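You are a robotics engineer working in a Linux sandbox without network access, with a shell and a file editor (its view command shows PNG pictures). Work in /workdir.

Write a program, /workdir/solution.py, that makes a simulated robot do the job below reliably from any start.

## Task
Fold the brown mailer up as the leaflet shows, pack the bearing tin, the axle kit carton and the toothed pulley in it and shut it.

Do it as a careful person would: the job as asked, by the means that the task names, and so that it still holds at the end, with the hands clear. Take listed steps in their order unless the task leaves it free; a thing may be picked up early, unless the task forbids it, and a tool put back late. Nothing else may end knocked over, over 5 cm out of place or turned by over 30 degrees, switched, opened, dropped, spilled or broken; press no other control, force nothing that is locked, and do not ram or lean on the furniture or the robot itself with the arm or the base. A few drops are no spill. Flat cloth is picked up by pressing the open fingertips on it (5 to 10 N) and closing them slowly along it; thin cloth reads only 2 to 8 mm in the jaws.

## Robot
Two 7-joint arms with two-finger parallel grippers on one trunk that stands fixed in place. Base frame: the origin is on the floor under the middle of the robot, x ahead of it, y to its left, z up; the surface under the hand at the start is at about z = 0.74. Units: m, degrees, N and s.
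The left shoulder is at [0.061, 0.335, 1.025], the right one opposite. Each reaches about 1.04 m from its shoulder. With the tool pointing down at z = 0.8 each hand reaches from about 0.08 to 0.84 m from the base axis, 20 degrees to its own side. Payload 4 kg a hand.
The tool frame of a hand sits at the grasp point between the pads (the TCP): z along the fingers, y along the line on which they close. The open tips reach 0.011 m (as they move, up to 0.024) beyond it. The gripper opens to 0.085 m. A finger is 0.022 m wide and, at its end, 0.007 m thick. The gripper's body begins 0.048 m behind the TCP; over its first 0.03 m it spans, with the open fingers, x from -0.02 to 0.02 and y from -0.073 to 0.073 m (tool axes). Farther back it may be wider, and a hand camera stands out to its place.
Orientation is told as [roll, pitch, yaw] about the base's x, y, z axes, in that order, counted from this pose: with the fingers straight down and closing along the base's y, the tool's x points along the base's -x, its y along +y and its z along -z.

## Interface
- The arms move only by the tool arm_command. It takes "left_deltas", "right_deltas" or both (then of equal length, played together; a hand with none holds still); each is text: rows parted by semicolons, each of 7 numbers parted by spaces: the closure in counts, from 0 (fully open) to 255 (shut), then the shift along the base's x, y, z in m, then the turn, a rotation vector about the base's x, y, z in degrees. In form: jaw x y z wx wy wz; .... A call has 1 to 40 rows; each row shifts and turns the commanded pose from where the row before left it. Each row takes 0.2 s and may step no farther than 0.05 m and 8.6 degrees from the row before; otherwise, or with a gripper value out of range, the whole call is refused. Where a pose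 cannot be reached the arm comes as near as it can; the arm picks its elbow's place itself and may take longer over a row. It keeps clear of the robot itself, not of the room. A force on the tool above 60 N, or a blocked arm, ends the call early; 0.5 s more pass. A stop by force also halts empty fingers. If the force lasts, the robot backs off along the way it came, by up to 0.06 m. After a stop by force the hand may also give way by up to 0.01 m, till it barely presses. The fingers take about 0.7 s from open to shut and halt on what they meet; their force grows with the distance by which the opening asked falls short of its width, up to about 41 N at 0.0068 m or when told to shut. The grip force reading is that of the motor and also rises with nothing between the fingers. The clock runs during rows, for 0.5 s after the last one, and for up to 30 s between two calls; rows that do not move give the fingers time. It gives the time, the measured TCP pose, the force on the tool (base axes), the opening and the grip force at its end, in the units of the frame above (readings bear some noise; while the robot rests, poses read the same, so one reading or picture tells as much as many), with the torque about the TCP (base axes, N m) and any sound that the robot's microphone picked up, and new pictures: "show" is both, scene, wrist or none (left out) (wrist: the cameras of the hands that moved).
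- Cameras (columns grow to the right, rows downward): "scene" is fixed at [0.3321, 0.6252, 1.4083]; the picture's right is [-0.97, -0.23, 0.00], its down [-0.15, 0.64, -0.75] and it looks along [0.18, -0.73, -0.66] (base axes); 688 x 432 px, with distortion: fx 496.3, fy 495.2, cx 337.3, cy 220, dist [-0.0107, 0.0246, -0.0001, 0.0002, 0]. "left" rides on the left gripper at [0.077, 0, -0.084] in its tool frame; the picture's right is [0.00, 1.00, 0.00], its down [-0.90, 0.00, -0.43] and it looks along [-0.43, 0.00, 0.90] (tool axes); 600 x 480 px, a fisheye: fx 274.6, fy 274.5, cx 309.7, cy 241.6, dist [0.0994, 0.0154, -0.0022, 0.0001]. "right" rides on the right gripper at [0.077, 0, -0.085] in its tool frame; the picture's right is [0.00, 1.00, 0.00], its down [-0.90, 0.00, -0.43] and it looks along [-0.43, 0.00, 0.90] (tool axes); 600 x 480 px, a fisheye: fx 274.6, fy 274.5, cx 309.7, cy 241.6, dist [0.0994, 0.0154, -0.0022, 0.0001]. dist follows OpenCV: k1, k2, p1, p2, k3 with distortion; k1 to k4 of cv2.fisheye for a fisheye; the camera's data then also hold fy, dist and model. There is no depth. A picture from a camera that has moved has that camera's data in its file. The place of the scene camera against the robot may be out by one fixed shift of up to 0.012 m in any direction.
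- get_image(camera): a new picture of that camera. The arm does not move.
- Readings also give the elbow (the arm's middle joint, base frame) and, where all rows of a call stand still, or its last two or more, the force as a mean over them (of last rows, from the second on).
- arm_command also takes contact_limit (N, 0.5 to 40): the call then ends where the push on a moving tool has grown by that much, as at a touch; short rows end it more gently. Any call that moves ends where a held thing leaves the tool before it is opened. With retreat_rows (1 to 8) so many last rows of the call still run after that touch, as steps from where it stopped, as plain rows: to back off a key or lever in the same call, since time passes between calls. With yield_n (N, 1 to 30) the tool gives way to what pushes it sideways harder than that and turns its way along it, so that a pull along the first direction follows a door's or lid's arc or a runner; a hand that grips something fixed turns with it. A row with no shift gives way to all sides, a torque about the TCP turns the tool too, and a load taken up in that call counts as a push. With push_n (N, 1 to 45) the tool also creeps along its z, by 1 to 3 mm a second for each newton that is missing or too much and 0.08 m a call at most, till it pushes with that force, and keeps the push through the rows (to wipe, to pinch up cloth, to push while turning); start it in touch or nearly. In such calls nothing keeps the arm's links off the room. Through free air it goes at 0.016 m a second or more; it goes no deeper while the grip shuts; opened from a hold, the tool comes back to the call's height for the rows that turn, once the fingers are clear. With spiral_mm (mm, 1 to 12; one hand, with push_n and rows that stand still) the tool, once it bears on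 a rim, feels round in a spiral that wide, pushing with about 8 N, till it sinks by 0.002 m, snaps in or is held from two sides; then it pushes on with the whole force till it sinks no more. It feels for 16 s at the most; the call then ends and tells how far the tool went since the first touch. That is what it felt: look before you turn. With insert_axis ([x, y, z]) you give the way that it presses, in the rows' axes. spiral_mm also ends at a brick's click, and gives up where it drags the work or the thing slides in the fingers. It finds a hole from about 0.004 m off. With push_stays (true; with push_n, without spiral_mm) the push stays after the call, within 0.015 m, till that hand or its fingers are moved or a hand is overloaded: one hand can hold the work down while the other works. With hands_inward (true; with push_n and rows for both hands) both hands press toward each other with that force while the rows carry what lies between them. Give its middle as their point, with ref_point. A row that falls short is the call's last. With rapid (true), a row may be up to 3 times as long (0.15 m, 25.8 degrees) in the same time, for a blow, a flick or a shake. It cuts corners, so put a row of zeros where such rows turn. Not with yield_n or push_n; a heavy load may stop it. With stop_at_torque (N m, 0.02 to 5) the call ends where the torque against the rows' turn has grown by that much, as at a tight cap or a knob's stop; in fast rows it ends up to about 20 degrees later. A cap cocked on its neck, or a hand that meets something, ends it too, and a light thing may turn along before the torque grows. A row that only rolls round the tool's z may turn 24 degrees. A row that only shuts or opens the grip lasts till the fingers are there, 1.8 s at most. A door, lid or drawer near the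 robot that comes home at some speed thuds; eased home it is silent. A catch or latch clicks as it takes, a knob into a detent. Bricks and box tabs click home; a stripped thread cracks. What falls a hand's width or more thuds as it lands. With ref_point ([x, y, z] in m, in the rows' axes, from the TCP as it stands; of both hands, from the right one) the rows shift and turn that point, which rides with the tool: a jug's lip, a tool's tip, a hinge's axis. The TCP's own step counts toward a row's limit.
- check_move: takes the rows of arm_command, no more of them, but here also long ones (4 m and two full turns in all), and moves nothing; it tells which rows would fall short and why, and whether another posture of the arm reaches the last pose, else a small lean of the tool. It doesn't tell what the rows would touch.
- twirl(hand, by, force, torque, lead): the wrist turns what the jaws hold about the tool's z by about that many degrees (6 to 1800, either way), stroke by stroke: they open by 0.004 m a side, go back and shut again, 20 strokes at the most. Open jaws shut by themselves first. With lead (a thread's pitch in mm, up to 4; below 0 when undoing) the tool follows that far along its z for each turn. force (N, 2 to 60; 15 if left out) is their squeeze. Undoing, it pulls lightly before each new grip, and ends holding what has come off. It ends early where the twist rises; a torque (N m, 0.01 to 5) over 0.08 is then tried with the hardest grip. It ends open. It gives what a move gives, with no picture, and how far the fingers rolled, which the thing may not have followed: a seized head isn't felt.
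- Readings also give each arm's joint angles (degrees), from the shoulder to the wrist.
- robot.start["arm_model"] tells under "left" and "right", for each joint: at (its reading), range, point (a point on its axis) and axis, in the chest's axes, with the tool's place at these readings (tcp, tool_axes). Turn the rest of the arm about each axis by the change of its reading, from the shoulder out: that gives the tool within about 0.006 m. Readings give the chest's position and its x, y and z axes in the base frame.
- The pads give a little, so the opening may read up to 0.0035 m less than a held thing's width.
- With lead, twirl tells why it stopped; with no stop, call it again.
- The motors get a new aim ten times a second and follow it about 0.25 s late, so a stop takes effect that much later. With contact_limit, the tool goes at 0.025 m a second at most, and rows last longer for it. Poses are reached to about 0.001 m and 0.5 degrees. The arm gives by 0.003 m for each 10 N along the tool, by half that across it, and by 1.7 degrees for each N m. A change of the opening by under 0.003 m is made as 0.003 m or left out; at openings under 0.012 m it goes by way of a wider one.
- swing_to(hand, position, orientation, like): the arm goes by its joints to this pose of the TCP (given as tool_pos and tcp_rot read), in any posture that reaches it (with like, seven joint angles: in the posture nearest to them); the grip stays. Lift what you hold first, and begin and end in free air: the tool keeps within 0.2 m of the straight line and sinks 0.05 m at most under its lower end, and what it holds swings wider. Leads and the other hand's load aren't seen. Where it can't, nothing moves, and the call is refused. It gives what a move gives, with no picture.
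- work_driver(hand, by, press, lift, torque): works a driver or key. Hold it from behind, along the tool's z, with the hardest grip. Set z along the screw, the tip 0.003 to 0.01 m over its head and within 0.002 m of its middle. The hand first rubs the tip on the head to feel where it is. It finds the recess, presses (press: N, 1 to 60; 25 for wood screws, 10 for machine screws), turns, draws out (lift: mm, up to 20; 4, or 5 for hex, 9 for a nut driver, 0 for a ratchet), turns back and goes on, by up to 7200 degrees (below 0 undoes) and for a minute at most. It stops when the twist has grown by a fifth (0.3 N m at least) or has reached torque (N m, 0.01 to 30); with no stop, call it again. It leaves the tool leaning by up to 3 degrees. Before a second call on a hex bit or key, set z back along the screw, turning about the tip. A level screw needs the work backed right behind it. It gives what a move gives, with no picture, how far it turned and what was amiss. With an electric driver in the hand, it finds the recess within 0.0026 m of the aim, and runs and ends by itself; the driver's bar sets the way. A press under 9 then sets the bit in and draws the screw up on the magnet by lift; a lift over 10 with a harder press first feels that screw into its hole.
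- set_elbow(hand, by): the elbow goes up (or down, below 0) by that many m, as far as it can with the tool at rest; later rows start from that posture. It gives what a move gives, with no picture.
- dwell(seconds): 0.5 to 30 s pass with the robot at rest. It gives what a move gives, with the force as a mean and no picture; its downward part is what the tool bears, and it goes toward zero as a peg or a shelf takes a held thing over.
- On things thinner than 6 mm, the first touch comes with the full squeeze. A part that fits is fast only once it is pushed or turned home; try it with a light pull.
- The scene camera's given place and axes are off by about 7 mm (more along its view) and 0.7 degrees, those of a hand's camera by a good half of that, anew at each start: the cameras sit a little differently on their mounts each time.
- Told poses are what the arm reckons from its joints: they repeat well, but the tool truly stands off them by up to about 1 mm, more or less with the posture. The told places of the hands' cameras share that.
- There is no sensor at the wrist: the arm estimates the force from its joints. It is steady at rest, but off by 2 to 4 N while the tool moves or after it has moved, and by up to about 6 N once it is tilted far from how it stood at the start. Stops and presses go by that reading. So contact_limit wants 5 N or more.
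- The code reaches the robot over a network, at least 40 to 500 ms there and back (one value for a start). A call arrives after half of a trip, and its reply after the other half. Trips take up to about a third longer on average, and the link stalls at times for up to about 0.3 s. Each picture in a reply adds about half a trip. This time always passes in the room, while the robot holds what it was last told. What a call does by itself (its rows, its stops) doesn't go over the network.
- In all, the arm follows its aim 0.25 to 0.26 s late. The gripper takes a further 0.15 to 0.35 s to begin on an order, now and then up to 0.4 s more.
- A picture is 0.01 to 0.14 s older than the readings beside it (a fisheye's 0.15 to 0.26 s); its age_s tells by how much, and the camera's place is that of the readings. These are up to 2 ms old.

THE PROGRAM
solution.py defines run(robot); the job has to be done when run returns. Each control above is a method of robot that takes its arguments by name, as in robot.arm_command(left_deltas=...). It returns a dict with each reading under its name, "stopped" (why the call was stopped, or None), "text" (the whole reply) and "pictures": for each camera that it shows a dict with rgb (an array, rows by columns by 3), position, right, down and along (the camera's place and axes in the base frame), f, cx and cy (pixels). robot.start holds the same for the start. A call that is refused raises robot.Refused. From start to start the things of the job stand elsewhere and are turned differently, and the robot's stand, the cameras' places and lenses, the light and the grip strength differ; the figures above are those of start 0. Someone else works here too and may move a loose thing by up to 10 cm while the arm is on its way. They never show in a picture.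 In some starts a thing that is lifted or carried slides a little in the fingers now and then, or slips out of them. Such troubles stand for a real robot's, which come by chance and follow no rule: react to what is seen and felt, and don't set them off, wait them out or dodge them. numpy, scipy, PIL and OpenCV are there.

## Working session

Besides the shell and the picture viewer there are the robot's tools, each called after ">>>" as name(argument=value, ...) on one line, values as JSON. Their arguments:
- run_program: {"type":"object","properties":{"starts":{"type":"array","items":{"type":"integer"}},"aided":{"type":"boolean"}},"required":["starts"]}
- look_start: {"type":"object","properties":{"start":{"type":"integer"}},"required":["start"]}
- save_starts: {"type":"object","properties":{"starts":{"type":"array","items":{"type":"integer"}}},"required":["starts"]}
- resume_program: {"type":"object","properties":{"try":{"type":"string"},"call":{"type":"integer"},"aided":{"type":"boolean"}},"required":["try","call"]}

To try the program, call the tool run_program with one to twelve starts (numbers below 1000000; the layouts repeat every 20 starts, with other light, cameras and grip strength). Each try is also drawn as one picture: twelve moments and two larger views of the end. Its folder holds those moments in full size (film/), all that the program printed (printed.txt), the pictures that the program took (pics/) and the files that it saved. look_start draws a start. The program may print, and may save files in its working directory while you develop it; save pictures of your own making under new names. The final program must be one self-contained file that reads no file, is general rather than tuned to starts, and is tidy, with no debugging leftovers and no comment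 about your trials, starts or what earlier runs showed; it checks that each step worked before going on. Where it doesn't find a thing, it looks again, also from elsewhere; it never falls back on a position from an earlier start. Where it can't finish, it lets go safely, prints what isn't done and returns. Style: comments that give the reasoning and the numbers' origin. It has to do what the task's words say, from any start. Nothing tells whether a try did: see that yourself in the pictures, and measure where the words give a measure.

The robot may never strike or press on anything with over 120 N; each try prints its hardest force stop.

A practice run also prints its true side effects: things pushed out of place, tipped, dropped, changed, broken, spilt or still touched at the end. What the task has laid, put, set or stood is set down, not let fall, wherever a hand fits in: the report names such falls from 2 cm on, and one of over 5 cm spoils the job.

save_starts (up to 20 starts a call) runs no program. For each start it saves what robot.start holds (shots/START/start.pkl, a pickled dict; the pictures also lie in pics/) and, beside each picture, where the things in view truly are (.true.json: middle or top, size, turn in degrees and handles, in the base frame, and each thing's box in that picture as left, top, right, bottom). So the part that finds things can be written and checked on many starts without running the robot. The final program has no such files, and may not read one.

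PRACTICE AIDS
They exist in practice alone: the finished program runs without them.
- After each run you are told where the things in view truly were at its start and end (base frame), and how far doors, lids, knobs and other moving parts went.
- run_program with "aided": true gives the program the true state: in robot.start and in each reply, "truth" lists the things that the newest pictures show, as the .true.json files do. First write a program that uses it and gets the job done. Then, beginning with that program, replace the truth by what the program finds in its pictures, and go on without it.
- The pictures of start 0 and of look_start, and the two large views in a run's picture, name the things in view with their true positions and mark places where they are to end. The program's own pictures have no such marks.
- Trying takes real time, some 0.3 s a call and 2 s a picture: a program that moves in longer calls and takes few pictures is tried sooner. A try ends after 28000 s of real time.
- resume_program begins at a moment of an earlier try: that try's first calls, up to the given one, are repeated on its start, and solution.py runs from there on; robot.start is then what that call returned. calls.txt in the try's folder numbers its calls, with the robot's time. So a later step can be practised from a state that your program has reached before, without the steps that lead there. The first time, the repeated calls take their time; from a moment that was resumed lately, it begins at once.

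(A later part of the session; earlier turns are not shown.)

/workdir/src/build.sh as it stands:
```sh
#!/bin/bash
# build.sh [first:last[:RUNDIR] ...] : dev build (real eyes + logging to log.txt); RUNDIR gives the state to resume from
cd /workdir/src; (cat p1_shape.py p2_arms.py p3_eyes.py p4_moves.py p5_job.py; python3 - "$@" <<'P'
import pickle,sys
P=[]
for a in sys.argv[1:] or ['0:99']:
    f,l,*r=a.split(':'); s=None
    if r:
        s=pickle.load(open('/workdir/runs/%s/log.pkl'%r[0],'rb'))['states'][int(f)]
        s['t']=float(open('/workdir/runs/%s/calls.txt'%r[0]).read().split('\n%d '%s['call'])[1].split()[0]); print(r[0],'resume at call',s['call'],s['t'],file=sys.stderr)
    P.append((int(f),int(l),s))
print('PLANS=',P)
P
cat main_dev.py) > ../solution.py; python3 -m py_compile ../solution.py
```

```bash
cd /workdir; sed -n 300,615p src/p5_job.py
```

```text
                 if self.eyes.table_edge + 70 < x < self.eyes.leaflet_x - 110 and y * item.frame.y > 0]
        spots.sort(key=lambda spot: norm(spot - item.frame.origin))
        spot = next((spot for spot in spots if is_free(spot, item.radius + 10)
                     and all(distance_to_item(other, spot) > item.radius + 35 for other in others)), None)
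        if spot is None:
            raise Trouble('there is no room for the ' + item.name)
        k = self.pick(item, 0 if stretch(self.nearer_hand(item), Pose(item.frame.origin, STRAIGHT_DOWN)) > 275 else 12)
        shut = self.arms.told[k]
        there = shut.shifted(spot - item.frame.origin)
        # It is carried low, so that no harm is done if it slips.
        way = [shut.shifted(24 * W).slow(12), there.shifted(24 * W).slow(25), there.shifted(0.5 * W).slow(6)]
        self.arms.move({k: way}, carrying=True)
        shift = self.arms.told[k].tip - shut.tip
        item.frame = item.frame._replace(x=item.frame.x + shift[0], y=item.frame.y + shift[1])
        self.release(k, item.width + 14)
        self.arms.move({k: [self.arms.told[k].shifted(90 * W)] * 2})
        self.still_there(item, k)

    # ------------------------------------------------------------ getting ready

    def survey(self):
        # The hand that starts nearer the middle goes first, to make room for the other.
        for k in sorted(SIDE, key=lambda k: -k * self.arms.told[k].tip[1]):
            self.arms.swing(k, viewing(k).shifted(30 * k * U + 50 * W).in_base(self.workplace))
        views = []
        for more in self.tour():
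            views = views[-4:] + more  # three turns of each wrist tell how its camera sits
            if len(views) == 6 and self.eyes.survey(views):
                break
        else:
            raise Trouble('the mailer is nowhere to be seen')
        # 230 mm to the leaflet leave room for a hand behind the upright lid.
        self.workplace = self.workplace._replace(x=np.clip(self.eyes.leaflet_x - 230, 440, 470))
        for item in self.items:
            if not self.eyes.find_item(item, views):
                self.search(item)
        self.withdraw(*SIDE)

    def clear_table(self, path, slack=0):
        """Moves aside whatever the blank would sweep, or a hand would meet at the side flaps."""
        def is_free(point, radius):
            u, v, _ = self.workplace.to_local(point)
            in_reach = abs(u) < 305 + radius and -200 < v < 130 + radius
            return not in_reach and all(distance_to_blank(frame, point) > radius + 25 for frame in path[1::2])

        for _ in range(7):
            in_the_way = [item for item in self.items if not is_free(item.frame.origin, item.radius - slack)]
            if not in_the_way:
                return
            self.park(max(in_the_way, key=lambda item: abs(item.frame.y)), is_free)
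        raise Trouble('the table could not be cleared')

    def square_up(self):
        """Slides the flat blank into place, caged between two fingertips."""
        goal = self.workplace._replace(x=min(self.workplace.x, self.eyes.leaflet_x - 312))  # the blank is 298 long
        for _ in range(7):
            self.clear_table(sliding_path(self.box.frame, goal, self.eyes.leaflet_x))
            if self.box.frame.apart(goal) < 15:
                return
            self.withdraw(*SIDE)
            path = sliding_path(self.box.frame, goal, self.eyes.leaflet_x)
            corners, count = best_cage(path)
            if count < 2:
                raise Trouble('the blank lies out of reach')
            cage = {k: partial(caging, corners[k]) for k in SIDE}
            self.go_both({k: [self.told(k).raised_to(110), cage[k](9, 110), cage[k](9, 70)] for k in SIDE})
            for k in SIDE:
                self.arms.settle(k)
            if self.look() > 10:
                continue
            self.go_both({k: [cage[k](9, 10), cage[k](9, 0.4).slow(4), cage[k](1.5, 0.4).slow(4)] for k in SIDE})
            self.arms.move({k: [cage[k](1.5, 0.4).in_base(frame) for frame in path[1:count]] for k in SIDE})
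            self.box.frame = path[count - 1]
            self.go_both({k: [cage[k](5, 0.4), cage[k](5, 20).slow(10), cage[k](5, 60)] for k in SIDE})
            self.withdraw(*SIDE)
            self.look()
        raise Trouble('the blank could not be slid into place')

    def carry_back(self, k):
        """Slides the box to the workplace by what the hand holds of it."""
        self.arms.move({k: [self.told(k).in_base(self.workplace).slow(12)]})
        self.box.frame = self.workplace

    def get_ready(self, *creases):
        """Sees how things stand before a step, and puts right what has been moved since the last."""
        angles = self.box.angles
        self.withdraw(*SIDE)
        if not self.eyes.follow_mailer(self.eyes.pictures(), creases):
            found = any(self.eyes.follow_mailer(views, creases) for views in self.tour())
            self.withdraw(*SIDE)
            if not found:
                raise Trouble('the mailer does not look as it should')
        for item in self.loose_items():
            self.eyes.find_item(item, self.eyes.latest)
        if angles[wall(BACK)] < 5:
            self.square_up()
        elif angles[wall(FRONT)] > 55 and angles['lid'] < 20 and self.box.frame.apart(self.workplace) > 35:
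            self.take_front_wall(RIGHT)
            self.carry_back(RIGHT)
            self.leave_front_wall(RIGHT)
            self.look(*map(wall, END))
        if angles[side_panels(LEFT)[0]] < 80:
            self.clear_table([self.box.frame] * 2, slack=25)
            self.withdraw(*SIDE)

    # ------------------------------------------------------------ folding

    def lift_ear(self, e):
        """Brings a flat right ear upright while the left hand holds the card behind its crease.

        Nothing gets under card that lies flat, so at first the finger presses on the cut edge (5 mm of
        give in the arm make about 10 N) and lifts it by friction. Let go at 43 degrees the ear springs
        back to 18, which leaves room for the fingertip to get 12 mm under it and simply push.
        """
        start = ear_lift(e, 0, 5.3)
        beside = start.shifted(12 * U)
        self.go(RIGHT, beside.raised_to(max(100, self.told(RIGHT).tip[2])), *[beside.shifted(15 * W)] * 2)
        self.arms.settle(RIGHT)
        # The edge is only 3 mm high, so the table is felt for rather than trusted to the millimetre.
        self.go(RIGHT, beside.shifted(4 * W).slow(6), beside.shifted(-2.5 * W).slow(2.5), beside.shifted(-2.5 * W))
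        down = (np.clip(self.felt(RIGHT).tip[2] - beside.tip[2], -2.5, 2) - 0.7) * W
        self.go(RIGHT, beside.shifted(down), start.shifted(down).slow(3.1), start.shifted(down))
        print('edge', down[2].round(1), self.felt(RIGHT).tip - start.tip, self.arms.force(RIGHT))  # DEV
        by_friction = [ear_lift(e, a, np.interp(a, [20, 43], [5.3, 3])).shifted(down * max(0, 1 - a / 10))
                       for a in (1, 2, 4, 6, 9, 12, 16, 20, 25, 30, 36, 43, 43)]
        from_under = [ear_lift(e, a, under=12).slow(7) for a in range(16, 91, 6)]
        between = [ear_lift(e, 43, -8).slow(8), ear_lift(e, 25, -8).slow(8), from_under[0].shifted(10 * U)]
        if self.go(RIGHT, *by_friction, *between, *from_under, contact_limit=25):
            raise Trouble('the fingertip did not get under the card')
        print('lifted', self.arms.gap(RIGHT), self.arms.force(RIGHT))  # DEV

    def take_ear(self, e):
        """The right hand grips the right ear of an end wall, as a handle for it; the left one pins the blank."""
        angles = self.box.angles
        if angles[wall(e)] < 20:
            self.hold_down(LEFT, pressing(-38, e * 88, W - 0.5 * U, U, 40.0), 60 + 3 * angles[wall(e)])
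            angles[wall(e)] = 0
            self.look()
            self.lift_ear(e)
            self.go(RIGHT, ear_grip(e, 0, 88, 36, 12), ear_grip(e, 0, 80, 36, 4), *[ear_grip(e, 0)] * 3)
            self.withdraw(LEFT)
            self.go(LEFT, flap_hold(LEFT).raised_to(60))
            self.press(LEFT, flap_hold(LEFT), 22)
        else:  # a wall that is part way up holds its ear out already
            self.hold_down(LEFT, flap_hold(LEFT))
            ready = ear_grip(e, angles[wall(e)], max(angles[ear(RIGHT, e)], 65 - angles[wall(e)]), 50)
            self.go(RIGHT, ready.drawn_back(70).raised_to(140), ready.drawn_back(70), ready.slow(15),
                    *[ready._replace(gap=0)] * 3)
        if self.arms.gap(RIGHT) < CARD / 2:
            raise Trouble('the ear of the %s could not be gripped' % wall(e))

    def raise_wall(self, e):
        """Card springs back to about 0.58 of the angle it was held at, so the wall is held at 146 degrees."""
        self.get_ready(wall(e), ear(LEFT, e), ear(RIGHT, e))
        if self.box.angles[wall(e)] > 76:
            return
        self.take_ear(e)
        self.go(RIGHT, *[ear_grip(e, a) for a in np.linspace(0, 146, 31) if a >= self.box.angles[wall(e)]])
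        self.arms.wait(20)
        self.go(RIGHT, *[ear_grip(e, a) for a in np.linspace(146, 88, 13)])
        self.box.angles.update({wall(e): 88, ear(LEFT, e): -8, ear(RIGHT, e): 0})
        if self.arms.gap(RIGHT) < CARD / 2:
            raise Trouble('the ear of the %s slipped out of the fingers' % wall(e))
        self.withdraw(LEFT)
        self.look(hands=[LEFT])
        grip = self.told(RIGHT)
        self.carry_back(RIGHT)
        self.go(RIGHT, *[grip.with_gap(30)] * 2, grip.with_gap(30).drawn_back(80))
        self.withdraw(RIGHT)
        self.look(wall(e), ear(LEFT, e), ear(RIGHT, e))
        if self.box.angles[wall(e)] < 76:
            raise Trouble('the %s does not stay up' % wall(e))

    def fold_ear(self, k, e):
        """Pushed nearly flat on its wall and held, an ear springs back to a little over 90 degrees."""
        angles = self.box.angles
        for attempt in range(3):
            first = angles[wall(e)]
            start = ear_push(k, e, first, -10, 14)
            self.go(k, start.drawn_back(75).raised_to(140), start.drawn_back(75).slow(28), start.slow(20))
            # The push also takes the wall back to about 72 degrees.
            stroke = np.linspace(-10, 168 + 5 * attempt, 24)
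            poses = [ear_push(k, e, np.interp(a, [90, 160], [first, min(first, 74)]), a) for a in stroke]
            self.go(k, *poses)
            self.arms.wait(10)
            self.go(k, *poses[:10:-1], poses[11].drawn_back(90))
            angles.update({wall(e): min(first, 74), ear(k, e): 95})
            self.withdraw(k)
            self.look(wall(e), ear(k, e))
            if angles[ear(k, e)] > 84:
                return
        raise Trouble('the %s does not stay in' % ear(k, e))

    def true_back_wall(self, k):
        """Under 84 degrees an ear's corner stands so high that a side wall cannot be rolled over it."""
        angles = self.box.angles
        for top in (94, 97, 100):
            if angles[wall(BACK)] > 84:
                return
            first = angles[wall(BACK)] - 4
            start = back_nudge(k, first, 8)
            beside = start.shifted(110 * k * U + 10 * W)
            self.go(k, beside.raised_to(160), beside, start.slow(25),
                    *[back_nudge(k, a) for a in np.linspace(first, top, 8)])
            self.arms.wait(2)
            end = back_nudge(k, 80)
            self.go(k, end.slow(8), beside.slow(30))
            angles[wall(BACK)] = 87
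            self.withdraw(k)
            self.look(wall(BACK))
        if angles[wall(BACK)] < 82:
            raise Trouble('the back wall does not stand upright')

    def fold_ears(self, k):
        self.get_ready(*map(wall, END), *[ear(k, e) for e in END])
        self.hold_down(-k, flap_hold(-k))
        for e in END:
            if self.box.angles[ear(k, e)] < 84:
                self.look(wall(e))
                self.fold_ear(k, e)
        if k == LEFT:
            self.true_back_wall(k)
        self.withdraw(-k)

    def take_front_wall(self, k):
        """Grips the front wall as it leans and sets it upright."""
        angles = self.box.angles
        for _ in range(4):
            ready = front_grip(k, angles[wall(FRONT)], 34)
            self.go(k, ready.drawn_back(60).raised_to(140), *[ready.drawn_back(60)] * 2)
            self.arms.settle(k)
            if self.look() > 4:
                continue
            self.go(k, ready.slow(20), *[front_grip(k, angles[wall(FRONT)])] * 3)
            if CARD / 2 < self.arms.gap(k) < 2 * CARD:
                # A little short of upright it leaves the inner wall room to swing past.
                goal = 87 if angles[side_panels(RIGHT)[1]] > 80 else 85
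                self.go(k, *[front_grip(k, a) for a in np.linspace(angles[wall(FRONT)], goal, 4)])
                angles[wall(FRONT)] = goal
                return
            self.go(k, ready, ready, ready.drawn_back(60))
            self.withdraw(k)
            self.look(wall(FRONT))
        raise Trouble('the front wall could not be gripped')

    def leave_front_wall(self, k):
        self.go(k, *[front_grip(k, self.box.angles[wall(FRONT)], gap) for gap in (0, 30, 30)])
        self.withdraw(k)

    def pinch_side(self, k):
        """Closes the fingers on both walls, low down, so that the tabs scrape over the base to their slots."""
        for gap, u in ((38, 92), (28, 92), (20, 91), (0, 84)):
            self.go(k, *[side_pinch(k, 0, 14, gap, u)] * 2)
        for _ in range(4):
            self.arms.wait(0.5)
            print('pinch', self.arms.gap(k))  # DEV
            if self.arms.gap(k) < 2.3 * CARD:  # it should read outer wall, ears and inner wall
                raise Trouble('the fingers missed the %s side wall' % SIDE[k])
            if self.arms.gap(k) < 4 * CARD:
                return
            # The tabs have jammed on the base. Rocking the hand outward lifts the inner wall off it.
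            self.go(k, *[side_pinch(k, -6, 14, 26, 92)] * 2)
            self.go(k, *[side_pinch(k, -6, 14, 0, 81)] * 2, *[side_pinch(k, a, 15, 0, 83) for a in (-2, 2, 6, 9, 4, 0)])
        raise Trouble('the tabs of the %s side wall jam on the base' % SIDE[k])

    def press_home(self, k):
        """The fingers keep the walls together, but loosely, while the palm presses the wall top down.

        A slot leaves its tab only a millimetre of play, so the inner finger also draws the inner
        wall against the ears; 6 mm of give in the arm make about 8 N.
        """
        middle = self.felt(k).tip[0]
        for outward, gap in ((6, 11), (9, 10.6), (2, 10.2)):
            above = side_press(middle + k * outward, 21, gap)
            self.go(k, *[self.told(k).with_gap(gap + 0.5)] * 2, above.slow(8), above)
            self.go(k, above.shifted(-26 * W).slow(1), contact_limit=40)
            print('home', self.arms.gap(k), self.arms.force(k), self.felt(k).tip, self.arms.heard)  # DEV
            if 'click' in self.arms.heard:
                break
        # The tabs click before the wall top is level; with the fingers open it goes down the rest of the way.
        free = side_press(middle, 21, 26)
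        self.go(k, side_press(middle, 21, gap).slow(5), free, free)
        if 'click' in self.arms.heard:
            self.go(k, free.shifted(-26 * W).slow(1), contact_limit=35)
            print('home2', self.arms.gap(k), self.arms.force(k), self.felt(k).tip)  # DEV
            self.go(k, free.slow(8))

    def fork_side(self, k):
        """Gets under the flat side flap, raises the outer wall and bends the inner one over till it lies level."""
        hold, scoop = self.told(-k), side_scoop(k)
        self.box.angles[side_panels(k)[0]] = 40
        # Tipped by 8.5 degrees, the box lifts the far end of the flap by 45 mm.
        self.go_both({-k: [tipping(-k, hold, a) for a in np.linspace(1, 8.5, 5)],
                      k: [scoop.drawn_back(55).raised_to(130), scoop.drawn_back(55)]})
        self.go(k, scoop.slow(10), scoop)
        self.go_both({-k: [tipping(-k, hold, a) for a in (6, 4, 2, 0)] + [hold.shifted(-2 * W)],
                      k: [side_fork(k, 40, 0).with_gap(0).slow(6)]})
        self.go(k, *[side_fork(k, 40, 0)] * 4,
                *[side_fork(k, a, b) for a, b in zip(range(40, 90, 7), (2, 5, 8, 10, 12, 13, 14, 15))],
                *[side_fork(k, 90, b) for b in (25, 35, 45, 55, 65, 75, 83, 90)])

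    def fork_curled_side(self, k):
        """The same for a flap that has been rolled before and has sprung part way back."""
        sprung = 95 - self.box.angles[side_panels(k)[0]]
        poses = [tipping(k, side_fork(k, 90, 90), a) for a in np.linspace(sprung, 0, 8)]
        self.go(k, poses[0].drawn_back(70).raised_to(140), poses[0].drawn_back(70), poses[0].slow(15), *poses)

    def roll_side(self, k):
        """Raises an outer side wall, rolls the inner one over the ears and presses its tabs into the slots."""
        angles, names = self.box.angles, side_panels(k)
        shapes = [dict(zip(names, shape)) for shape in SIDE_SHAPES]
        if angles[names[0]]:
            self.eyes.choose_shape(self.eyes.pictures(), shapes)
        self.get_ready(*map(wall, END))
        self.take_front_wall(-k)
        if angles[names[0]]:  # it has been worked on before
```

```bash
cd /workdir; cat src/p1_shape.py src/p2_arms.py
```

```text
"""Fold the brown mailer as its leaflet shows, pack three things in it and shut it.

Lengths are in mm and angles in degrees. The mailer's own frame has its origin under the middle of
the base panel: u runs toward the right side wall, v toward the lid and w up. A side and the hand
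that works on it are both called k (+1 right, -1 left); an end is e (+1 back, -1 front).
"""
import itertools
import re
from collections import namedtuple
from functools import partial

import cv2
import numpy as np
from scipy.spatial.transform import Rotation

U, V, W = np.eye(3)
RIGHT, LEFT, BACK, FRONT = 1, -1, 1, -1
SIDE = {RIGHT: 'right', LEFT: 'left'}
END = {BACK: 'back', FRONT: 'front'}
TABLE = 740.0  # height of the table top, from the task


class Trouble(Exception):
    """A step did not come out as it should."""


def sin(a):
    return np.sin(np.radians(a))


def cos(a):
    return np.cos(np.radians(a))


def tan(a):
    return np.tan(np.radians(a))


def norm(a):
    return float(np.linalg.norm(a))


def unit(a):
    return np.asarray(a, float) / norm(a)


def wrap(a, turn=360):
    return (a + turn / 2) % turn - turn / 2


def rot(axis, angle):
    x, y, z = unit(axis)
    K = np.array([[0, -z, y], [z, 0, -x], [-y, x, 0]])
    return np.eye(3) + sin(angle) * K + (1 - cos(angle)) * K @ K


class Frame(namedtuple('Frame', 'x y yaw')):
    """The place of something that lies on the table."""

    @property
    def R(self):
        return rot(W, self.yaw)

    @property
    def origin(self):
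        return np.array([self.x, self.y, TABLE])

    def to_base(self, points):
        return np.asarray(points, float) @ self.R.T + self.origin

    def to_local(self, points):
        return (np.asarray(points, float) - self.origin) @ self.R

    def toward(self, other, part):
        return Frame(self.x + part * (other.x - self.x), self.y + part * (other.y - self.y),
                     self.yaw + part * wrap(other.yaw - self.yaw))

    def apart(self, other, radius=200):
        """About how far a point that far from the origin moves between the two places."""
        turn = abs(np.radians(wrap(other.yaw - self.yaw)))
        return np.hypot(other.x - self.x, other.y - self.y) + radius * turn


# ---------------------------------------------------------------- the mailer

CARD = 3.0  # thickness; the creases lie in the middle of it
BACK_CREASE, LID_CREASE, TUCK_CREASE = 56.5, 125.6, 235.1  # v on the flat blank
WING_CREASE, EAR_CREASE, OUTER_CREASE, INNER_CREASE = 77.0, 85.0, 88.3, 164.0  # u
RIM = 72.0  # w of the top of the finished box

Panel = namedtuple('Panel', 'parent hinge outward outline')


def wall(e):
    return END[e] + ' wall'


def ear(k, e):
    return '%s %s ear' % (SIDE[k], END[e])


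def wing(k):
    return SIDE[k] + ' lid wing'


def side_panels(k):
    return [SIDE[k] + name for name in (' outer wall', ' wall top', ' inner wall')]


def cut_blank():
    """The blank as convex panels, measured on pictures of it lying flat."""
    def band(u, v0, v1):
        return [(-u, v0), (u, v0), (u, v1), (-u, v1)]

    panels = {'base': Panel(None, None, None, band(OUTER_CREASE, -BACK_CREASE, BACK_CREASE))}
    for e in END:
        panels[wall(e)] = Panel('base', (0, e * BACK_CREASE), e * V,
                                band(EAR_CREASE, e * BACK_CREASE, e * LID_CREASE))
    panels['lid'] = Panel(wall(BACK), (0, LID_CREASE), V, band(WING_CREASE, LID_CREASE, TUCK_CREASE))
    half = [(72.7, TUCK_CREASE)] + [(51 + 21.7 * cos(a), 276.9 + 21.7 * sin(a)) for a in (0, 30, 60, 90)]
    panels['tuck flap'] = Panel('lid', (0, TUCK_CREASE), V, half + [(-u, v) for u, v in half[::-1]])
    for k in SIDE:
        def add(name, parent, outline):
            panels[name] = Panel(parent, (k * outline[0][0], 0), k * U, [(k * u, v) for u, v in outline])

        def mirrored(half):
            return half + [(u, -v) for u, v in half[::-1]]

        for e in END:
            outline = [(EAR_CREASE, 59.5), (137.3, 59.5), (137.3, 107.7), (113, 121.6), (EAR_CREASE, 124)]
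            add(ear(k, e), wall(e), [(u, e * v) for u, v in outline])
        outer, top, inner = side_panels(k)
        add(outer, 'base', mirrored([(OUTER_CREASE, 58.2), (157.3, 58.2)]))
        add(top, outer, mirrored([(157.3, 54), (INNER_CREASE, 54)]))
        add(inner, top, mirrored([(INNER_CREASE, 54), (232.3, 50.7)]))
        add(wing(k), 'lid', [(WING_CREASE, 126.7), (92, 131.4), (106, 139), (119, 151), (137, 174.5), (137, 208),
                             (WING_CREASE, 229.5)])
    return panels


PANELS = cut_blank()


def placing(name, angles):
    """(R, t) that takes a panel from its place in the flat blank to its place at these creases."""
    panel = PANELS[name]
    if panel.parent is None:
        return np.eye(3), np.zeros(3)
    parent_R, parent_t = placing(panel.parent, angles)
    hinge = np.array([*panel.hinge, CARD / 2])
    R = rot(np.cross(panel.outward, W), angles.get(name, 0))
    return parent_R @ R, parent_R @ (hinge - R @ hinge) + parent_t


def outer_face(name, angles, u, v, off=0):
    """The point (u, v) of a panel's outer face, stood off from it, and the face's normal."""
    R, t = placing(name, angles)
    return R @ np.array([u, v, -off]) + t, -R @ W


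class Mailer:
    """What is known of the mailer: where it lies and how far each crease is bent."""

    def __init__(self):
        self.frame = None
        self.angles = dict.fromkeys(PANELS, 0.0)


class Item:
    """A thing to pack. Its frame's x runs along its length; it is gripped across its width.

    The hue is its colour's direction in the plane of View's red and blue.
    """

    def __init__(self, name, length, width, hue):
        self.name, self.length, self.width, self.hue = name, length, width, hue
        self.is_round = length == width
        self.height = 16
        self.frame = None
        self.packed = False

    @property
    def radius(self):
        return self.width / 2 if self.is_round else np.hypot(self.length, self.width) / 2


# ---------------------------------------------------------------- the arms

OPEN = 85.0
WRIST = 310.0  # from the TCP back to the wrist, from the arm's model
SHOULDER = {k: np.array([61.0, -k * 335.0, 1025.0]) for k in SIDE}
POSTURE = [-51, 53, -62, 109, 0, 41, 91]  # either arm beside the mailer, its elbow out and no joint near a stop
STRAIGHT_DOWN = np.diag([-1.0, 1.0, -1.0])  # the tool's axes at roll = pitch = yaw = 0


def reach(gap):
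    """How far the fingertips stand beyond the TCP: 11 open, 24 shut, on the arc of a 57 mm link."""
    return np.sqrt(57.2 ** 2 - (gap / 2 - 4.9) ** 2) - 32.1 - 0.9 * (1 - gap / OPEN)


def axes(up, camera):
    """Tool axes with the wrist toward `up` and the camera as nearly as may be toward `camera`."""
    z = -unit(up)
    x = unit(camera - z * (z @ camera))
    return np.stack([x, np.cross(z, x), z], 1)


def heading_of(k, R):
    """The hand's roll from 'camera toward the robot', counted the way the wrist is free to go.

    The last joint has about 45 degrees of room to the other side, hence the range -45 to 315.
    """
    x, z = R[:, 0], R[:, 2]
    x = x - x[2] * (z - W) / (z[2] - 1)  # the camera's side once the lean is taken out
    return (np.degrees(np.arctan2(k * x[1], -x[0])) + 45) % 360 - 45


def upright(k, heading):
    return rot(W, -k * heading) @ STRAIGHT_DOWN


class Pose(namedtuple('Pose', 'tip R gap step', defaults=(OPEN, 40.0))):
    """The point between the fingertips, the tool's axes, the opening, and the mm per row to get there."""

    @property
    def tcp(self):
        return self.tip - self.R[:, 2] * reach(self.gap)

    def shifted(self, by):
        return self._replace(tip=self.tip + by)

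    def raised_to(self, height):
        return self.shifted(W * max(0.0, height - self.tip[2]))

    def drawn_back(self, by):
        return self.shifted(-by * self.R[:, 2])

    def slow(self, step):
        return self._replace(step=step)

    def with_gap(self, gap):
        """The hand stays where it is and only the fingers move."""
        return self._replace(tip=self.tcp + self.R[:, 2] * reach(gap), gap=gap)

    def in_base(self, frame):
        return self._replace(tip=frame.to_base(self.tip), R=frame.R @ self.R)

    def in_frame(self, frame):
        return self._replace(tip=frame.to_local(self.tip), R=frame.R.T @ self.R)


def stretch(k, pose):
    """Distance from the shoulder to the wrist; the elbow's range allows 245 to 735."""
    return norm(pose.tcp - WRIST * pose.R[:, 2] - SHOULDER[k])


class Arms:
    """Turns poses in the base frame into rows, and keeps track of what each hand was last told."""

    def __init__(self, robot):
        self.robot = robot
        self.reading = robot.start
        self.told = {k: self.measured(k) for k in SIDE}
        self.heard = ''

    def call(self, control, **arguments):
        try:
            self.reading = getattr(self.robot, control)(**arguments)
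        except self.robot.Refused as refusal:
            for k in SIDE:
                self.settle(k)
            raise Trouble('a move was refused: %s' % refusal) from refusal

    def gap(self, k):
        return 1000 * self.reading[SIDE[k] + '_finger_gap']

    def force(self, k):
        return np.array(self.reading[SIDE[k] + '_wrist_force'])

    def measured(self, k):
        gap = float(np.clip(self.gap(k), 0, OPEN))
        R = Rotation.from_euler('xyz', self.reading[SIDE[k] + '_tcp_rot'], degrees=True).as_matrix() @ STRAIGHT_DOWN
        return Pose(1000 * np.array(self.reading[SIDE[k] + '_tool_pos']) + R[:, 2] * reach(gap), R, gap)

    def settle(self, k):
        """Take the reading for what the hand was told: right in free air, and after any stop."""
        self.told[k] = self.measured(k).with_gap(self.told[k].gap)

    def rows(self, k, poses):
        """Cuts the way through these poses into steps that a row may take."""
        rows, last = [], self.told[k]
        for pose in poses:
            a, b = heading_of(k, last.R), heading_of(k, pose.R)
            legs = [pose]
            if abs(a - b) > 150:  # the shortest turn might lead through the wrist's stop
                legs.insert(0, pose._replace(tip=(last.tip + pose.tip) / 2, R=upright(k, (a + b) / 2)))
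            for leg in legs:
                turn = Rotation.from_matrix(leg.R @ last.R.T).as_rotvec()
                # A row may turn by 8.6 degrees at most.
                n = int(np.ceil(max(1, norm(leg.tcp - last.tcp) / leg.step - 1e-6, np.degrees(norm(turn)) / 8)))
                for part in np.arange(1, n + 1) / n:
                    R = Rotation.from_rotvec(turn * part).as_matrix() @ last.R
                    tcp = last.tcp + part * (leg.tcp - last.tcp)
                    rows.append(leg._replace(tip=tcp + R[:, 2] * reach(leg.gap), R=R))
                last = leg
        return rows

    def move(self, ways, carrying=False, **options):
        """Takes each hand through its poses. Returns True if a contact_limit or the loss of a load ended the move."""
        plan = {k: self.rows(k, poses) for k, poses in ways.items()}
        length = max(map(len, plan.values()))
        for first in range(0, length, 40):
            deltas = {}
            for k, rows in plan.items():
                text = []
                for i in range(first, min(length, first + 40)):
                    pose, last = rows[min(i, len(rows) - 1)], self.told[k]
                    turn = np.degrees(Rotation.from_matrix(pose.R @ last.R.T).as_rotvec())
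                    jaw = round(255 * (1 - pose.gap / (OPEN + 0.2)))
                    text.append('%d %.6f %.6f %.6f %.4f %.4f %.4f' % (jaw, *(pose.tcp - last.tcp) / 1000, *turn))
                    self.told[k] = pose
                deltas[SIDE[k] + '_deltas'] = ';'.join(text)
            self.call('arm_command', **deltas, **options)
            self.heard += ' '.join(re.findall(r'heard:(.*)', self.reading['text']))
            why = self.reading['stopped'] or ('out of reach' if 'out of reach' in self.reading['text'] else None)
            if why:
                for k in plan:
                    self.settle(k)
                if 'left the tool' in why:
                    if carrying:
                        return True
                    # Card that springs off a finger sets this off too; callers check the opening.
                    row = first + int(re.search(r'row (\d+)', why).group(1)) - 1
                    return self.move({k: rows[min(row, len(rows) - 1):] for k, rows in plan.items()}, **options)
                if 'contact_limit' in options and 'reach' not in why:
                    return True
                raise Trouble('a move ended early: ' + why)
        return False

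    def swing(self, k, pose):
        """Goes there by the joints, into the posture that all later moves are laid out for."""
        turn = Rotation.from_matrix(pose.R @ STRAIGHT_DOWN).as_euler('xyz', degrees=True)
        self.call('swing_to', hand=SIDE[k], position=(pose.tcp / 1000).tolist(), orientation=turn.tolist(),
                  like=POSTURE)
        self.settle(k)

    def wrist_flipped(self, k):
        """A move that straightens the wrist may leave it bent the other way, with its stops elsewhere."""
        return self.reading[SIDE[k] + '_joint angles'][5] < 0

    def wait(self, seconds):
        self.call('dwell', seconds=seconds)
```

```bash
cd /workdir; diff src/keep044/p4_moves.py src/p4_moves.py; diff src/keep044/p5_job.py src/p5_job.py; cat src/main_dev.py; cat dev/brief.sh; ls runs | tail -30
```

```text
132,133c132,133
<     """The fingers astride the front half of a finished side wall."""
<     return Pose(np.array([k * 85.0, -22, 48]), axes(W - 0.05 * V, -V), gap)
---
>     """The fingers astride the front half of a finished side wall, leaning away from a folded wing."""
>     return Pose(np.array([k * 85.0, -20, 52]), axes(W - V * tan(30), -V), gap)
135a136
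> SLANT = 10
137,138c138,139
<     """The hand comes from the side, a little from above, its pads parallel to the lid."""
<     return placing('lid', angles)[0] @ axes(k * U * cos(15) + V * sin(15), V)
---
>     """The hand comes from the side, its pads parallel to the lid."""
>     return placing('lid', angles)[0] @ axes(k * U * cos(SLANT) + V * sin(SLANT), V)
151,152c152,153
< def lid_grip(k, angles, gap=0.0, u=55):
<     """The fingers astride the lid and the wing folded flat on it."""
---
> def lid_grip(k, angles, gap, depth):
>     """The fingers astride the lid and its wing, that deep past the wing's crease; the back one comes to lie on the lid."""
154c155
<     return Pose(R @ np.array([k * u, LID_CREASE + 70, CARD]) + t, wing_axes(k, angles), gap)
---
>     return Pose(R @ np.array([k * (WING_CREASE - depth), LID_CREASE + 70, min(gap / 2, 5)]) + t, wing_axes(k, angles), gap)
157,162c158,159
< def tuck_push(k, angles, tuck_angle, distance, off=0.0):
<     """The shut fingers on the outside of the tuck flap, that far from its crease."""
<     forward = np.interp(tuck_angle + angles['lid'], [60, 180], [0, 28])
<     # Near the hand that holds the lid, so that the push does not twist the lid in its fingers.
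<     face = outer_face('tuck flap', {**angles, 'tuck flap': tuck_angle}, -k * 20, TUCK_CREASE + distance, off)
<     return on_face(*face, axes(W + 0.25 * k * U - V * tan(forward), -V))
---
> def tuck_grip(k, lid, tuck, slack=0.0):
>     """The fingers astride the edge between lid and tuck flap, each 38 mm from it, less some slack behind the lid.
163a161,169
>     Till the flap stands square to the lid, only the front finger works on it.
>     """
>     half = max(tuck, 90) / 2
>     up, across = V * sin(half) - W * cos(half), V * cos(half) + W * sin(half)
>     gap = 2 * 38 * cos(half) + CARD * sin(half) + slack
>     point, _ = outer_face('tuck flap', {'tuck flap': tuck}, -k * TU, TUCK_CREASE + 38)
>     R, t = placing('lid', {wall(BACK): 90, 'lid': lid})
>     return Pose(R @ (point - across * gap / 2) + t, R @ axes(up, CAM * k * U), gap)
> TU, CAM = 30, 1
70a71
> GAP = 8.5
704,706c705,723
<     def fold_wing(self, k, gap):
<         """One finger sweeps the wing round, then the hand closes on wing and lid."""
<         angles = dict(self.box.angles)
---
>     def hold_side(self, k):
>         """Grips a side wall, so that the box stays put while the other hand pushes on its lid."""
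>         for _ in range(4):
>             self.go(k, *[wall_pinch(k, 30).drawn_back(100)] * 2)
>             if self.look(hands=[-k]) < 4:
>                 break
>         self.go(k, wall_pinch(k, 30).slow(20), *[wall_pinch(k)] * 2)
>         if not 2 * CARD < self.arms.gap(k) < 4 * CARD:
>             raise Trouble('the fingers missed the %s side wall' % SIDE[k])
> 
>     def leave_side(self, k):
>         self.go(k, *[wall_pinch(k, 30)] * 2, wall_pinch(k, 30).drawn_back(100))
>         self.withdraw(k)
> 
>     def fold_wing(self, k, *closing):
>         """One finger sweeps the wing round, then the hand closes on wing and lid, by these openings and depths."""
>         angles = self.box.angles
>         self.hold_side(-k)
>         self.look('lid', hands=[k])
710,711c727
<         closing = ((48, 46), (36, 48), (24, 52), (gap, 55), (gap, 55))
<         self.go(k, *[lid_grip(k, angles, g, u).slow(4) for g, u in closing])
---
>         self.go(k, *[lid_grip(k, angles, *stage).slow(4) for stage in ((48, 31), (36, 29), (24, 25), *closing)])
716,729c732,733
<         for _ in range(4):
<             self.go(RIGHT, *[wall_pinch(RIGHT, 40).raised_to(140)] * 2)
<             if self.look(hands=[LEFT]) < 4:
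<                 break
<         self.go(RIGHT, wall_pinch(RIGHT, 40).slow(20), *[wall_pinch(RIGHT)] * 2)
<         self.look('lid', hands=[LEFT])
<         self.fold_wing(LEFT, 0)
<         print('wing gap', self.arms.gap(LEFT))  # DEV
<         if not 1.3 * CARD < self.arms.gap(LEFT) < 3 * CARD:
<             raise Trouble('the fingers missed the left lid wing')
<         angles[wing(LEFT)] = 180
<         self.go(RIGHT, *[wall_pinch(RIGHT, 30)] * 2)
<         self.look_at_lid()
<         self.fold_wing(RIGHT, 12)
---
>         self.fold_wing(RIGHT, (13, 22), (13, 22))
>         print('wing gap', self.arms.gap(RIGHT), self.arms.reading['right_grasp_force']); self.eyes.peek()  # DEV
731c735
<         self.go(RIGHT, *[lid_grip(RIGHT, angles, g, u).slow(4) for g, u in ((24, 52), (40, 50), (60, 45))],
---
>         self.go(RIGHT, *[lid_grip(RIGHT, angles, *stage).slow(4) for stage in ((24, 25), (40, 27), (60, 32))],
734c738,744
<         angles[wing(RIGHT)] = 95
---
>         angles[wing(RIGHT)] = 93
>         self.withdraw(RIGHT)
>         self.leave_side(LEFT)
>         self.fold_wing(LEFT, (18, 12), (18, 12), *[(GAP, 12)] * 2)
>         angles[wing(LEFT)] = 158
>         print('wing gap', self.arms.gap(LEFT), self.arms.reading['left_grasp_force'], self.arms.force(LEFT)); self.eyes.peek()  # DEV
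>         self.leave_side(RIGHT)
753c763
<         At 119 degrees its end passes 14 mm inside the wall. The arms give way by 6 mm, which is 7 degrees more.
---
>         At 119 degrees its end passes 14 mm inside the wall.
756,758c766
<         # The lid's angle, the tuck flap's, and how far from its crease the fingers push it.
<         stages = ((50, 126, 46), (54, 126, 46), (57, 126, 44), (60, 124, 41), (63, 120, 37))
<         for more in (0, 4, 8):
---
>         for bend in (121, 126, 131):
762,767c770,775
<             start = tuck_push(RIGHT, angles, angles['tuck flap'], 46, 15)
<             self.go(RIGHT, self.told(RIGHT).raised_to(250), start.raised_to(250), start,
<                     *[tuck_push(RIGHT, angles, a, 46) for a in np.linspace(angles['tuck flap'], 126 + more, 15)])
<             self.go_both({LEFT: [self.lid_turned(lid) for lid, _, _ in stages],
<                           RIGHT: [tuck_push(RIGHT, {**angles, 'lid': lid}, tuck + more, distance)
<                                   for lid, tuck, distance in stages]})
---
>             poses = [tuck_grip(RIGHT, angles['lid'], a, np.interp(a, [80, 105], [20, 0]))
>                      for a in np.linspace(angles['tuck flap'] - 20, bend, 20)]
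>             self.go(RIGHT, self.told(RIGHT).raised_to(250), poses[0].raised_to(250), *poses, poses[-1], poses[-1])
>             print('bent', self.arms.gap(LEFT), self.arms.gap(RIGHT), poses[-1].gap); self.eyes.peek()  # DEV
>             stages = np.linspace(angles['lid'], 63, 6)
>             self.go_both({LEFT: map(self.lid_turned, stages), RIGHT: [tuck_grip(RIGHT, lid, bend) for lid in stages]})
769,770c777,779
<             away = tuck_push(RIGHT, angles, 103, 34, 12)
<             self.go(RIGHT, away.slow(6), away.shifted(70 * W))
---
>             print('tucked', self.arms.gap(LEFT), self.arms.gap(RIGHT)); self.eyes.peek()  # DEV
>             away = self.told(RIGHT)._replace(gap=60).drawn_back(4)
>             self.go(RIGHT, away, away, away.drawn_back(70).slow(12))
788c797
<             if self.arms.told[LEFT].gap == 0:
---
>             if self.arms.told[LEFT].gap < 10:


# ---------------------------------------------------------------- DEV wrapper
import pickle, sys, traceback
np.set_printoptions(precision=1, suppress=True, linewidth=200)
def short(k): return ''.join(w[0] for w in k.split()).upper() if ' ' in k else k
LOG = open('log.txt', 'w'); JOINTS = open('joints.txt', 'w'); say = print
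def print(*a, **k): say(*a, file=LOG, flush=True, **k)
class Counted:
    def __init__(s, robot, n): s.r, s.n, s.start, s.Refused, s.T, s.seen = robot, n, robot.start, robot.Refused, {}, {}; s.upd(robot.start)
    def upd(s, r):
        seen = {t['name'].replace('brown mailer ', ''): t for t in r.get('truth', []) or []}; s.T.update(seen); s.seen.update(seen)
    def __getattr__(s, name):
        def call(**kw):
            r = getattr(s.r, name)(**kw); s.n += 1; s.upd(r); s.t = r.get('time_s', 0)
            if r.get('stopped') or 'out of reach' in r['text']: print('  #%d STOP %s' % (s.n, tag()), (r.get('stopped') or '')[:70] if 'left the tool' in r['text'] else r['text'][:1100].replace('\n', '; '))
            if 'left_elbow' in r: say(s.n, name, tag(), *[np.int32(np.round(np.array(r[h + x]) * f)) for h in ('left', 'right') for x, f in (('_joint angles', 1), ('_elbow', 1000), ('_wrist_force', 1))], file=JOINTS, flush=True)
            return r
        return call
def tag():
    f = sys._getframe(2); t = []
    while f and f.f_code.co_name != 'run':
        if f.f_code.co_name not in ('look', 'follow_mailer', '<lambda>', '<genexpr>', 'move', 'go', 'go_both', 'call', 'log', 'peek', '<listcomp>', 'attempt'): t.append(f.f_code.co_name)
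        f = f.f_back
    return '<'.join(t[:2])
def tf(t): return Frame(1000 * t['centre'][0], 1000 * t['centre'][1], t['yaw'])
RealEyes = Eyes
class Eyes(RealEyes):
    old = {}
    def pictures(s, hands=SIDE):
        s.robot.seen = {}; return RealEyes.pictures(s, hands)
    def log(s, what):
        S = s.robot.seen; A = s.box.angles; now = {k: (round(A[k]), round(S[k]['now']) if k in S else None) for k in A}
        ch = {k: a for k, a in now.items() if abs(a[0] - s.old.get(k, (0, 0))[0]) > 2 or a[1] is not None and abs(a[1] - (s.old.get(k, (0, 0))[1] or 0)) > 2}
        s.old = {**s.old, **ch}; m = S.get('brown mailer')
        print('#%d %s %s' % (s.robot.n, tag(), what), '(%.0f %.0f %.0f)' % s.box.frame, 'err %.1f %.1f %.1f' % tuple(np.array(s.box.frame) - tf(m)) + (' TILT%d' % m['tilt'] if m['tilt'] else '') if m else '',
              ' '.join('%s=%d' % (short(k), a) + ('' if b is None else '/%d' % b) for k, (a, b) in ch.items()))
    def peek(s):
        if s.robot.T: s.pictures(); s.robot.get_image(camera='scene'); s.log('peek')
    def tab(s, k, what):
        s.pictures(); S = s.robot.T
        if not S: return
        o, t, i = [S[n]['now'] for n in side_panels(k)]
        print('   TAB %s %.1f %.1f %.1f u=%.2f w=%.2f' % (what, o, t, i, 88.3 + 69 * cos(o) + 6.7 * cos(o + t) + 69.3 * cos(o + t + i), 1.5 + 69 * sin(o) + 6.7 * sin(o + t) + 69.3 * sin(o + t + i)),
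              [n[-9:] for n in side_panels(k) if n not in s.robot.seen], [S[n]['now'] for n in (ear(k, 1), ear(k, -1), wall(1), wall(-1))])
    def survey(s, views):
        ok = RealEyes.survey(s, views); print('survey', ok, s.table_edge, s.leaflet_x, np.array(s.fitness) * 100, *s.mounts.values())
        if ok: s.log('')
        return ok
    def follow_mailer(s, views, creases):
        b = dict(frame=tuple(s.box.frame), angles=dict(s.box.angles), creases=creases, hands=[v.hand for v in views], seen=s.robot.seen)
        ok = RealEyes.follow_mailer(s, views, creases); s.log('%s%.0f%%' % ('' if ok else 'LOST ', 100 * s.fitness)); LOOKS[s.robot.n] = b
        return ok
    def find_item(s, item, views, floor=0.0):
        before = item.frame; ok = RealEyes.find_item(s, item, views, floor); t = s.robot.seen.get(item.name)
        if sys._getframe(1).f_code.co_name not in ('look', 'get_ready') or ok and norm(before.origin - item.frame.origin) > 12:
            print('#%d %s' % (s.robot.n, tag()), item.name[:4], '(%.0f %.0f %.0f)' % item.frame if ok else 'NOT FOUND', '' if not t else 'true (%.0f %.0f %.0f)' % tf(t) + (' z%.0f tilt%d' % (1000 * t['centre'][2], t['tilt'])) * bool(t['tilt'] or t['centre'][2] > .753))
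        return ok
LOOKS = {}
def state(job):
    return dict(frame=job.box.frame and tuple(map(float, job.box.frame)), angles={k: float(a) for k, a in job.box.angles.items()}, mounts={k: m.tolist() for k, m in job.eyes.mounts.items()},
                bounds=[x and float(x) for x in (job.eyes.table_edge, job.eyes.leaflet_x)], items=[(i.frame and tuple(map(float, i.frame)), i.packed) for i in job.items],
                workplace=job.workplace and tuple(map(float, job.workplace)), call=job.eyes.robot.n, t=job.arms.reading['time_s'])
def run(robot):
    if 'left_tool_pos' not in robot.start: robot.start.update(robot.dwell(seconds=0.5))
    FIRST, LAST, STATE = min(PLANS, key=lambda p: abs(p[2]['t'] - robot.start['time_s']) if p[2] else 0)
    job = Job(Counted(robot, STATE['call'] if STATE else 0)); states = {}
    if STATE:
        job.box.frame, job.workplace = Frame(*STATE['frame']), Frame(*STATE['workplace']); job.box.angles.update(STATE['angles'])
        job.eyes.mounts = {k: np.array(m) for k, m in STATE['mounts'].items()}; job.eyes.table_edge, job.eyes.leaflet_x = STATE['bounds']
        for i, (f, p) in zip(job.items, STATE['items']): i.frame, i.packed = Frame(*f), p
    try:
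        for i, (name, step) in enumerate(job.steps()):
            if FIRST <= i <= LAST:
                states[i] = state(job); print('==', i, name, 't=%.0f call=%d' % (job.arms.reading['time_s'], job.eyes.robot.n))
                job.attempt(step) if hasattr(job, 'attempt') else step()
        states[LAST + 1] = state(job); print('DONE t=%.0f' % job.arms.reading['time_s']); say('DONE')
    except Exception as t:
        print('TROUBLE', t, [job.arms.reading[h + '_joint angles'] for h in ('left', 'right')], traceback.format_exc()[-900:] if not isinstance(t, Trouble) else '')
        say('TROUBLE in', name, str(t)[:100]); job.eyes.pictures(); robot.get_image(camera='scene')
    pickle.dump(dict(states=states, looks=LOOKS, last=state(job)), open('log.pkl', 'wb'))
#!/bin/bash
# brief.sh RUN : the notable lines of each start's log
for d in /workdir/runs/$1_start*; do echo "--- $(basename $d)"; grep -v "^edge\|^survey" $d/log.txt | grep "Beginning\|AGAIN\|TROUBLE\|LOST\|NOT FOUND\|lies at\|tilt\|STOP\|DONE" | grep -v "left the tool\|STOP press_home\|^home .*click" | sed 's/left_tool_pos.*//' | cut -c1-130 | tr '\n' '|' | sed 's/|/ | /g'; echo; done
037_start42
037_start43
038_start40
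039_start44
039_start45
039_start46
039_start47
040_start48
040_start49
040_start50
040_start51
040_start52
040_start53
040_start54
040_start55
041_start50
042_start50
043_start56
043_start57
043_start58
043_start59
043_start60
043_start61
043_start62
043_start63
044_start56
044_start60
044_start62
044_start63
045_start50
```

```bash
cd /workdir; sed -i 's/^TU, CAM = 30, 1/TU, CAM = 15, -1/' src/p4_moves.py; src/build.sh 11:11:040_start50; cat runs/045_start50/log.txt | sed 's/left_tool_pos.*//' | head -40; grep -n -i "wing\|lid\|tuck" runs/043_start56/*.txt | head -30
```

```text
== 11 shut the lid t=641 call=276
#278 get_ready<shut 0% (474 -0 -91) err -1.0 -2.4 -0.1 BW=88 FW=91 RBE=90 RFE=90/90 ROW=90/90 RWT=90/92 RIW=90/88 LBE=90/90 LFE=90/90 LOW=90/90 LWT=90/93 LIW=90/86
#280 hold_side<fold_wing 0% (475 0 -92) err -0.5 -2.0 -0.7 FW=91/90
#282 fold_wing<shut 0% (474 -2 -92) err 0.2 -2.1 -0.7 BW=88/90
wing gap 13.700000000000001 2.1
#287 shut peek (474 -2 -92) err 0.2 -1.1 0.3 RBE=90/90 RLW=0/154
#294 hold_side<fold_wing 0% (473 -3 -91) err -0.7 -1.7 0.6 RLW=92/90
#296 fold_wing<shut 0% (473 -4 -91) err -1.0 -2.0 -0.1 
wing gap 8.5 3.4 [-2.6  1.3  5.7]
#301 shut peek (473 -4 -91) err -1.0 -2.0 -0.1 LLW=158/159
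#304 look_at_lid<shut 0% (474 -4 -92) err 0.1 -1.7 -0.5 LLW=161/160
#306 look_at_lid<tuck_in 0% (471 -5 -90) err -0.5 -1.7 -0.3 BW=91/91 lid=41/41
  #307 STOP tuck_in<shut stopped in row 32 (left hand): the held thing left the tool; the comma
bent 7.8 2.3
#311 tuck_in<shut peek (471 -5 -90) err -15.5 -4.7 -4.3 lid=41/47 TF=0/105 LLW=161/165
tucked 8.1 3.4
#315 tuck_in<shut peek (471 -5 -90) err -19.5 -6.7 -8.3 lid=63/65 TF=0/90 LLW=161/159
#320 look_at_lid<tuck_in 3% (472 -2 -82) err -17.9 -4.0 0.5 BW=75/91 FW=72/90 lid=85/70 TF=104/59
lid [  3.8 -13.3  76. ] [-0.8 -2.5  9.4]
#330 press_lid<shut 15% (491 1 -83) err -0.1 -2.3 0.3 BW=91/91 lid=54/54 TF=88/47 LLW=100/100
lid [  9.9 -39.4  75.4] [-3.4 -4.7 15.2]
#338 press_lid<shut LOST 15% (491 1 -83) err -0.1 -2.3 0.3 lid=90/55
TROUBLE the mailer does not look as it should [[-54.7, 45.1, -60.2, 121.6, -13.1, 29.1, 97.9], [-42.2, 54.8, -54.8, 95.8, -3.2, 52.4, 99.6]] 
runs/043_start56/calls.txt:1:1 3.6 s swing_to
runs/043_start56/calls.txt:2:2 7.0 s swing_to
runs/043_start56/calls.txt:119:119 276.5 s swing_to040_start50 resume at call 276 641.1
```

>>> resume_program(try="040_start50", call=276, aided=true)

```text
start 50: the program ran to its end; ended at 787 s after 57 calls; force stops 0; side effects: none; picture: runs/046_start50/film.png
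truly, at the start (base frame, m): brown mailer middle [0.463, 0.014, 0.741], turned -86.0 degrees; bearing tin middle [0.413, 0.362, 0.748], turned -91.0 degrees; brown mailer inside top [0.467, 0.014, 0.743], turned -86.0 degrees; axle kit carton middle [0.434, -0.305, 0.748], turned -79.0 degrees; toothed pulley middle [0.547, -0.26, 0.748], turned -85.0 degrees; brown mailer left back ear middle [0.544, 0.13, 0.741], turned to 0.0 degrees (shut 90.0, open 0.0); brown mailer left outer wall middle [0.454, 0.137, 0.741], turned to -0.0 degrees (shut 90.0, open 0.0); brown mailer left wall top middle [0.451, 0.175, 0.741], turned to 0.0 degrees (shut 90.0, open 0.0); brown mailer left inner wall middle [0.448, 0.212, 0.741], turned to 0.0 degrees (shut 90.0, open 0.0); brown mailer left lid wing middle [0.635, 0.13, 0.741], turned to 0.0 degrees (shut 90.0, open 0.0); brown mailer back wall middle [0.554, 0.021, 0.741], turned to -0.0 degrees (shut 90.0, open 0.0); brown mailer left front ear middle [0.365, 0.117, 0.741], turned to -0.0 degrees (shut 90.0, open 0.0); brown mailer right inner wall middle [0.477, -0.183, 0.741], turned to 0.0 degrees (shut 90.0, open 0.0); brown mailer lid middle [0.643, 0.027, 0.741], turned to -0.0 degrees (shut 90.0, open 0.0); brown mailer right wall top middle [0.474, -0.146, 0.741], turned to 0.0 degrees (shut 90.0, open 0.0); brown mailer right outer wall middle [0.472, -0.109, 0.741], turned to -0.0 degrees (shut 90.0, open 0.0)
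truly, at the end (base frame, m): brown mailer middle [0.433, 0.093, 0.741], turned -75.0 degrees; toothed pulley middle [0.4, 0.104, 0.751], turned 18.0 degrees; brown mailer left lid wing middle [0.414, 0.163, 0.831], turned to 101.0 degrees (shut 90.0, open 0.0); brown mailer left wall top middle [0.411, 0.176, 0.81], turned to 91.3 degrees (shut 90.0, open 0.0); brown mailer tuck flap middle [0.382, 0.08, 0.887], turned to 46.3 degrees (shut 90.0, open 0.0); brown mailer lid middle [0.449, 0.098, 0.849], turned to 44.4 degrees (shut 90.0, open 0.0); brown mailer left outer wall middle [0.41, 0.179, 0.776], turned to 89.6 degrees (shut 90.0, open 0.0); brown mailer left inner wall middle [0.412, 0.172, 0.776], turned to 88.1 degrees (shut 90.0, open 0.0); brown mailer front wall middle [0.379, 0.079, 0.776], turned to 90.1 degrees (shut 90.0, open 0.0); brown mailer back wall middle [0.487, 0.108, 0.776], turned to 90.8 degrees (shut 90.0, open 0.0); brown mailer right lid wing middle [0.452, 0.018, 0.831], turned to 89.6 degrees (shut 90.0, open 0.0); brown mailer right wall top middle [0.455, 0.011, 0.811], turned to 90.1 degrees (shut 90.0, open 0.0); brown mailer right outer wall middle [0.456, 0.008, 0.776], turned to 89.6 degrees (shut 90.0, open 0.0)
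truly, parts that move: brown mailer left back ear turns from 90 (shut) to 0 (open) degrees: 0 at the start, 0 to 89.9 on the way, 89.5 at the end; brown mailer left outer wall turns from 90 (shut) to 0 (open) degrees: -0 at the start, -0 to 89.9 on the way, 89.6 at the end; brown mailer left wall top turns from 90 (shut) to 0 (open) degrees: 0 at the start, 0 to 93 on the way, 91.3 at the end; brown mailer left inner wall turns from 90 (shut) to 0 (open) degrees: 0 at the start, 0 to 88.1 on the way, 88.1 at the end; brown mailer left lid wing turns from 90 (shut) to 0 (open) degrees: 0 at the start, 0 to 170.3 on the way, 101 at the end; brown mailer back wall turns from 90 (shut) to 0 (open) degrees: -0 at the start, -0 to 91.1 on the way, 90.8 at the end; brown mailer left front ear turns from 90 (shut) to 0 (open) degrees: -0 at the start, -0 to 90 on the way, 89.5 at the end; brown mailer right inner wall turns from 90 (shut) to 0 (open) degrees: 0 at the start, 0 to 89.3 on the way, 89.3 at the end
TROUBLE in shut the lid the mailer does not look as it should
```

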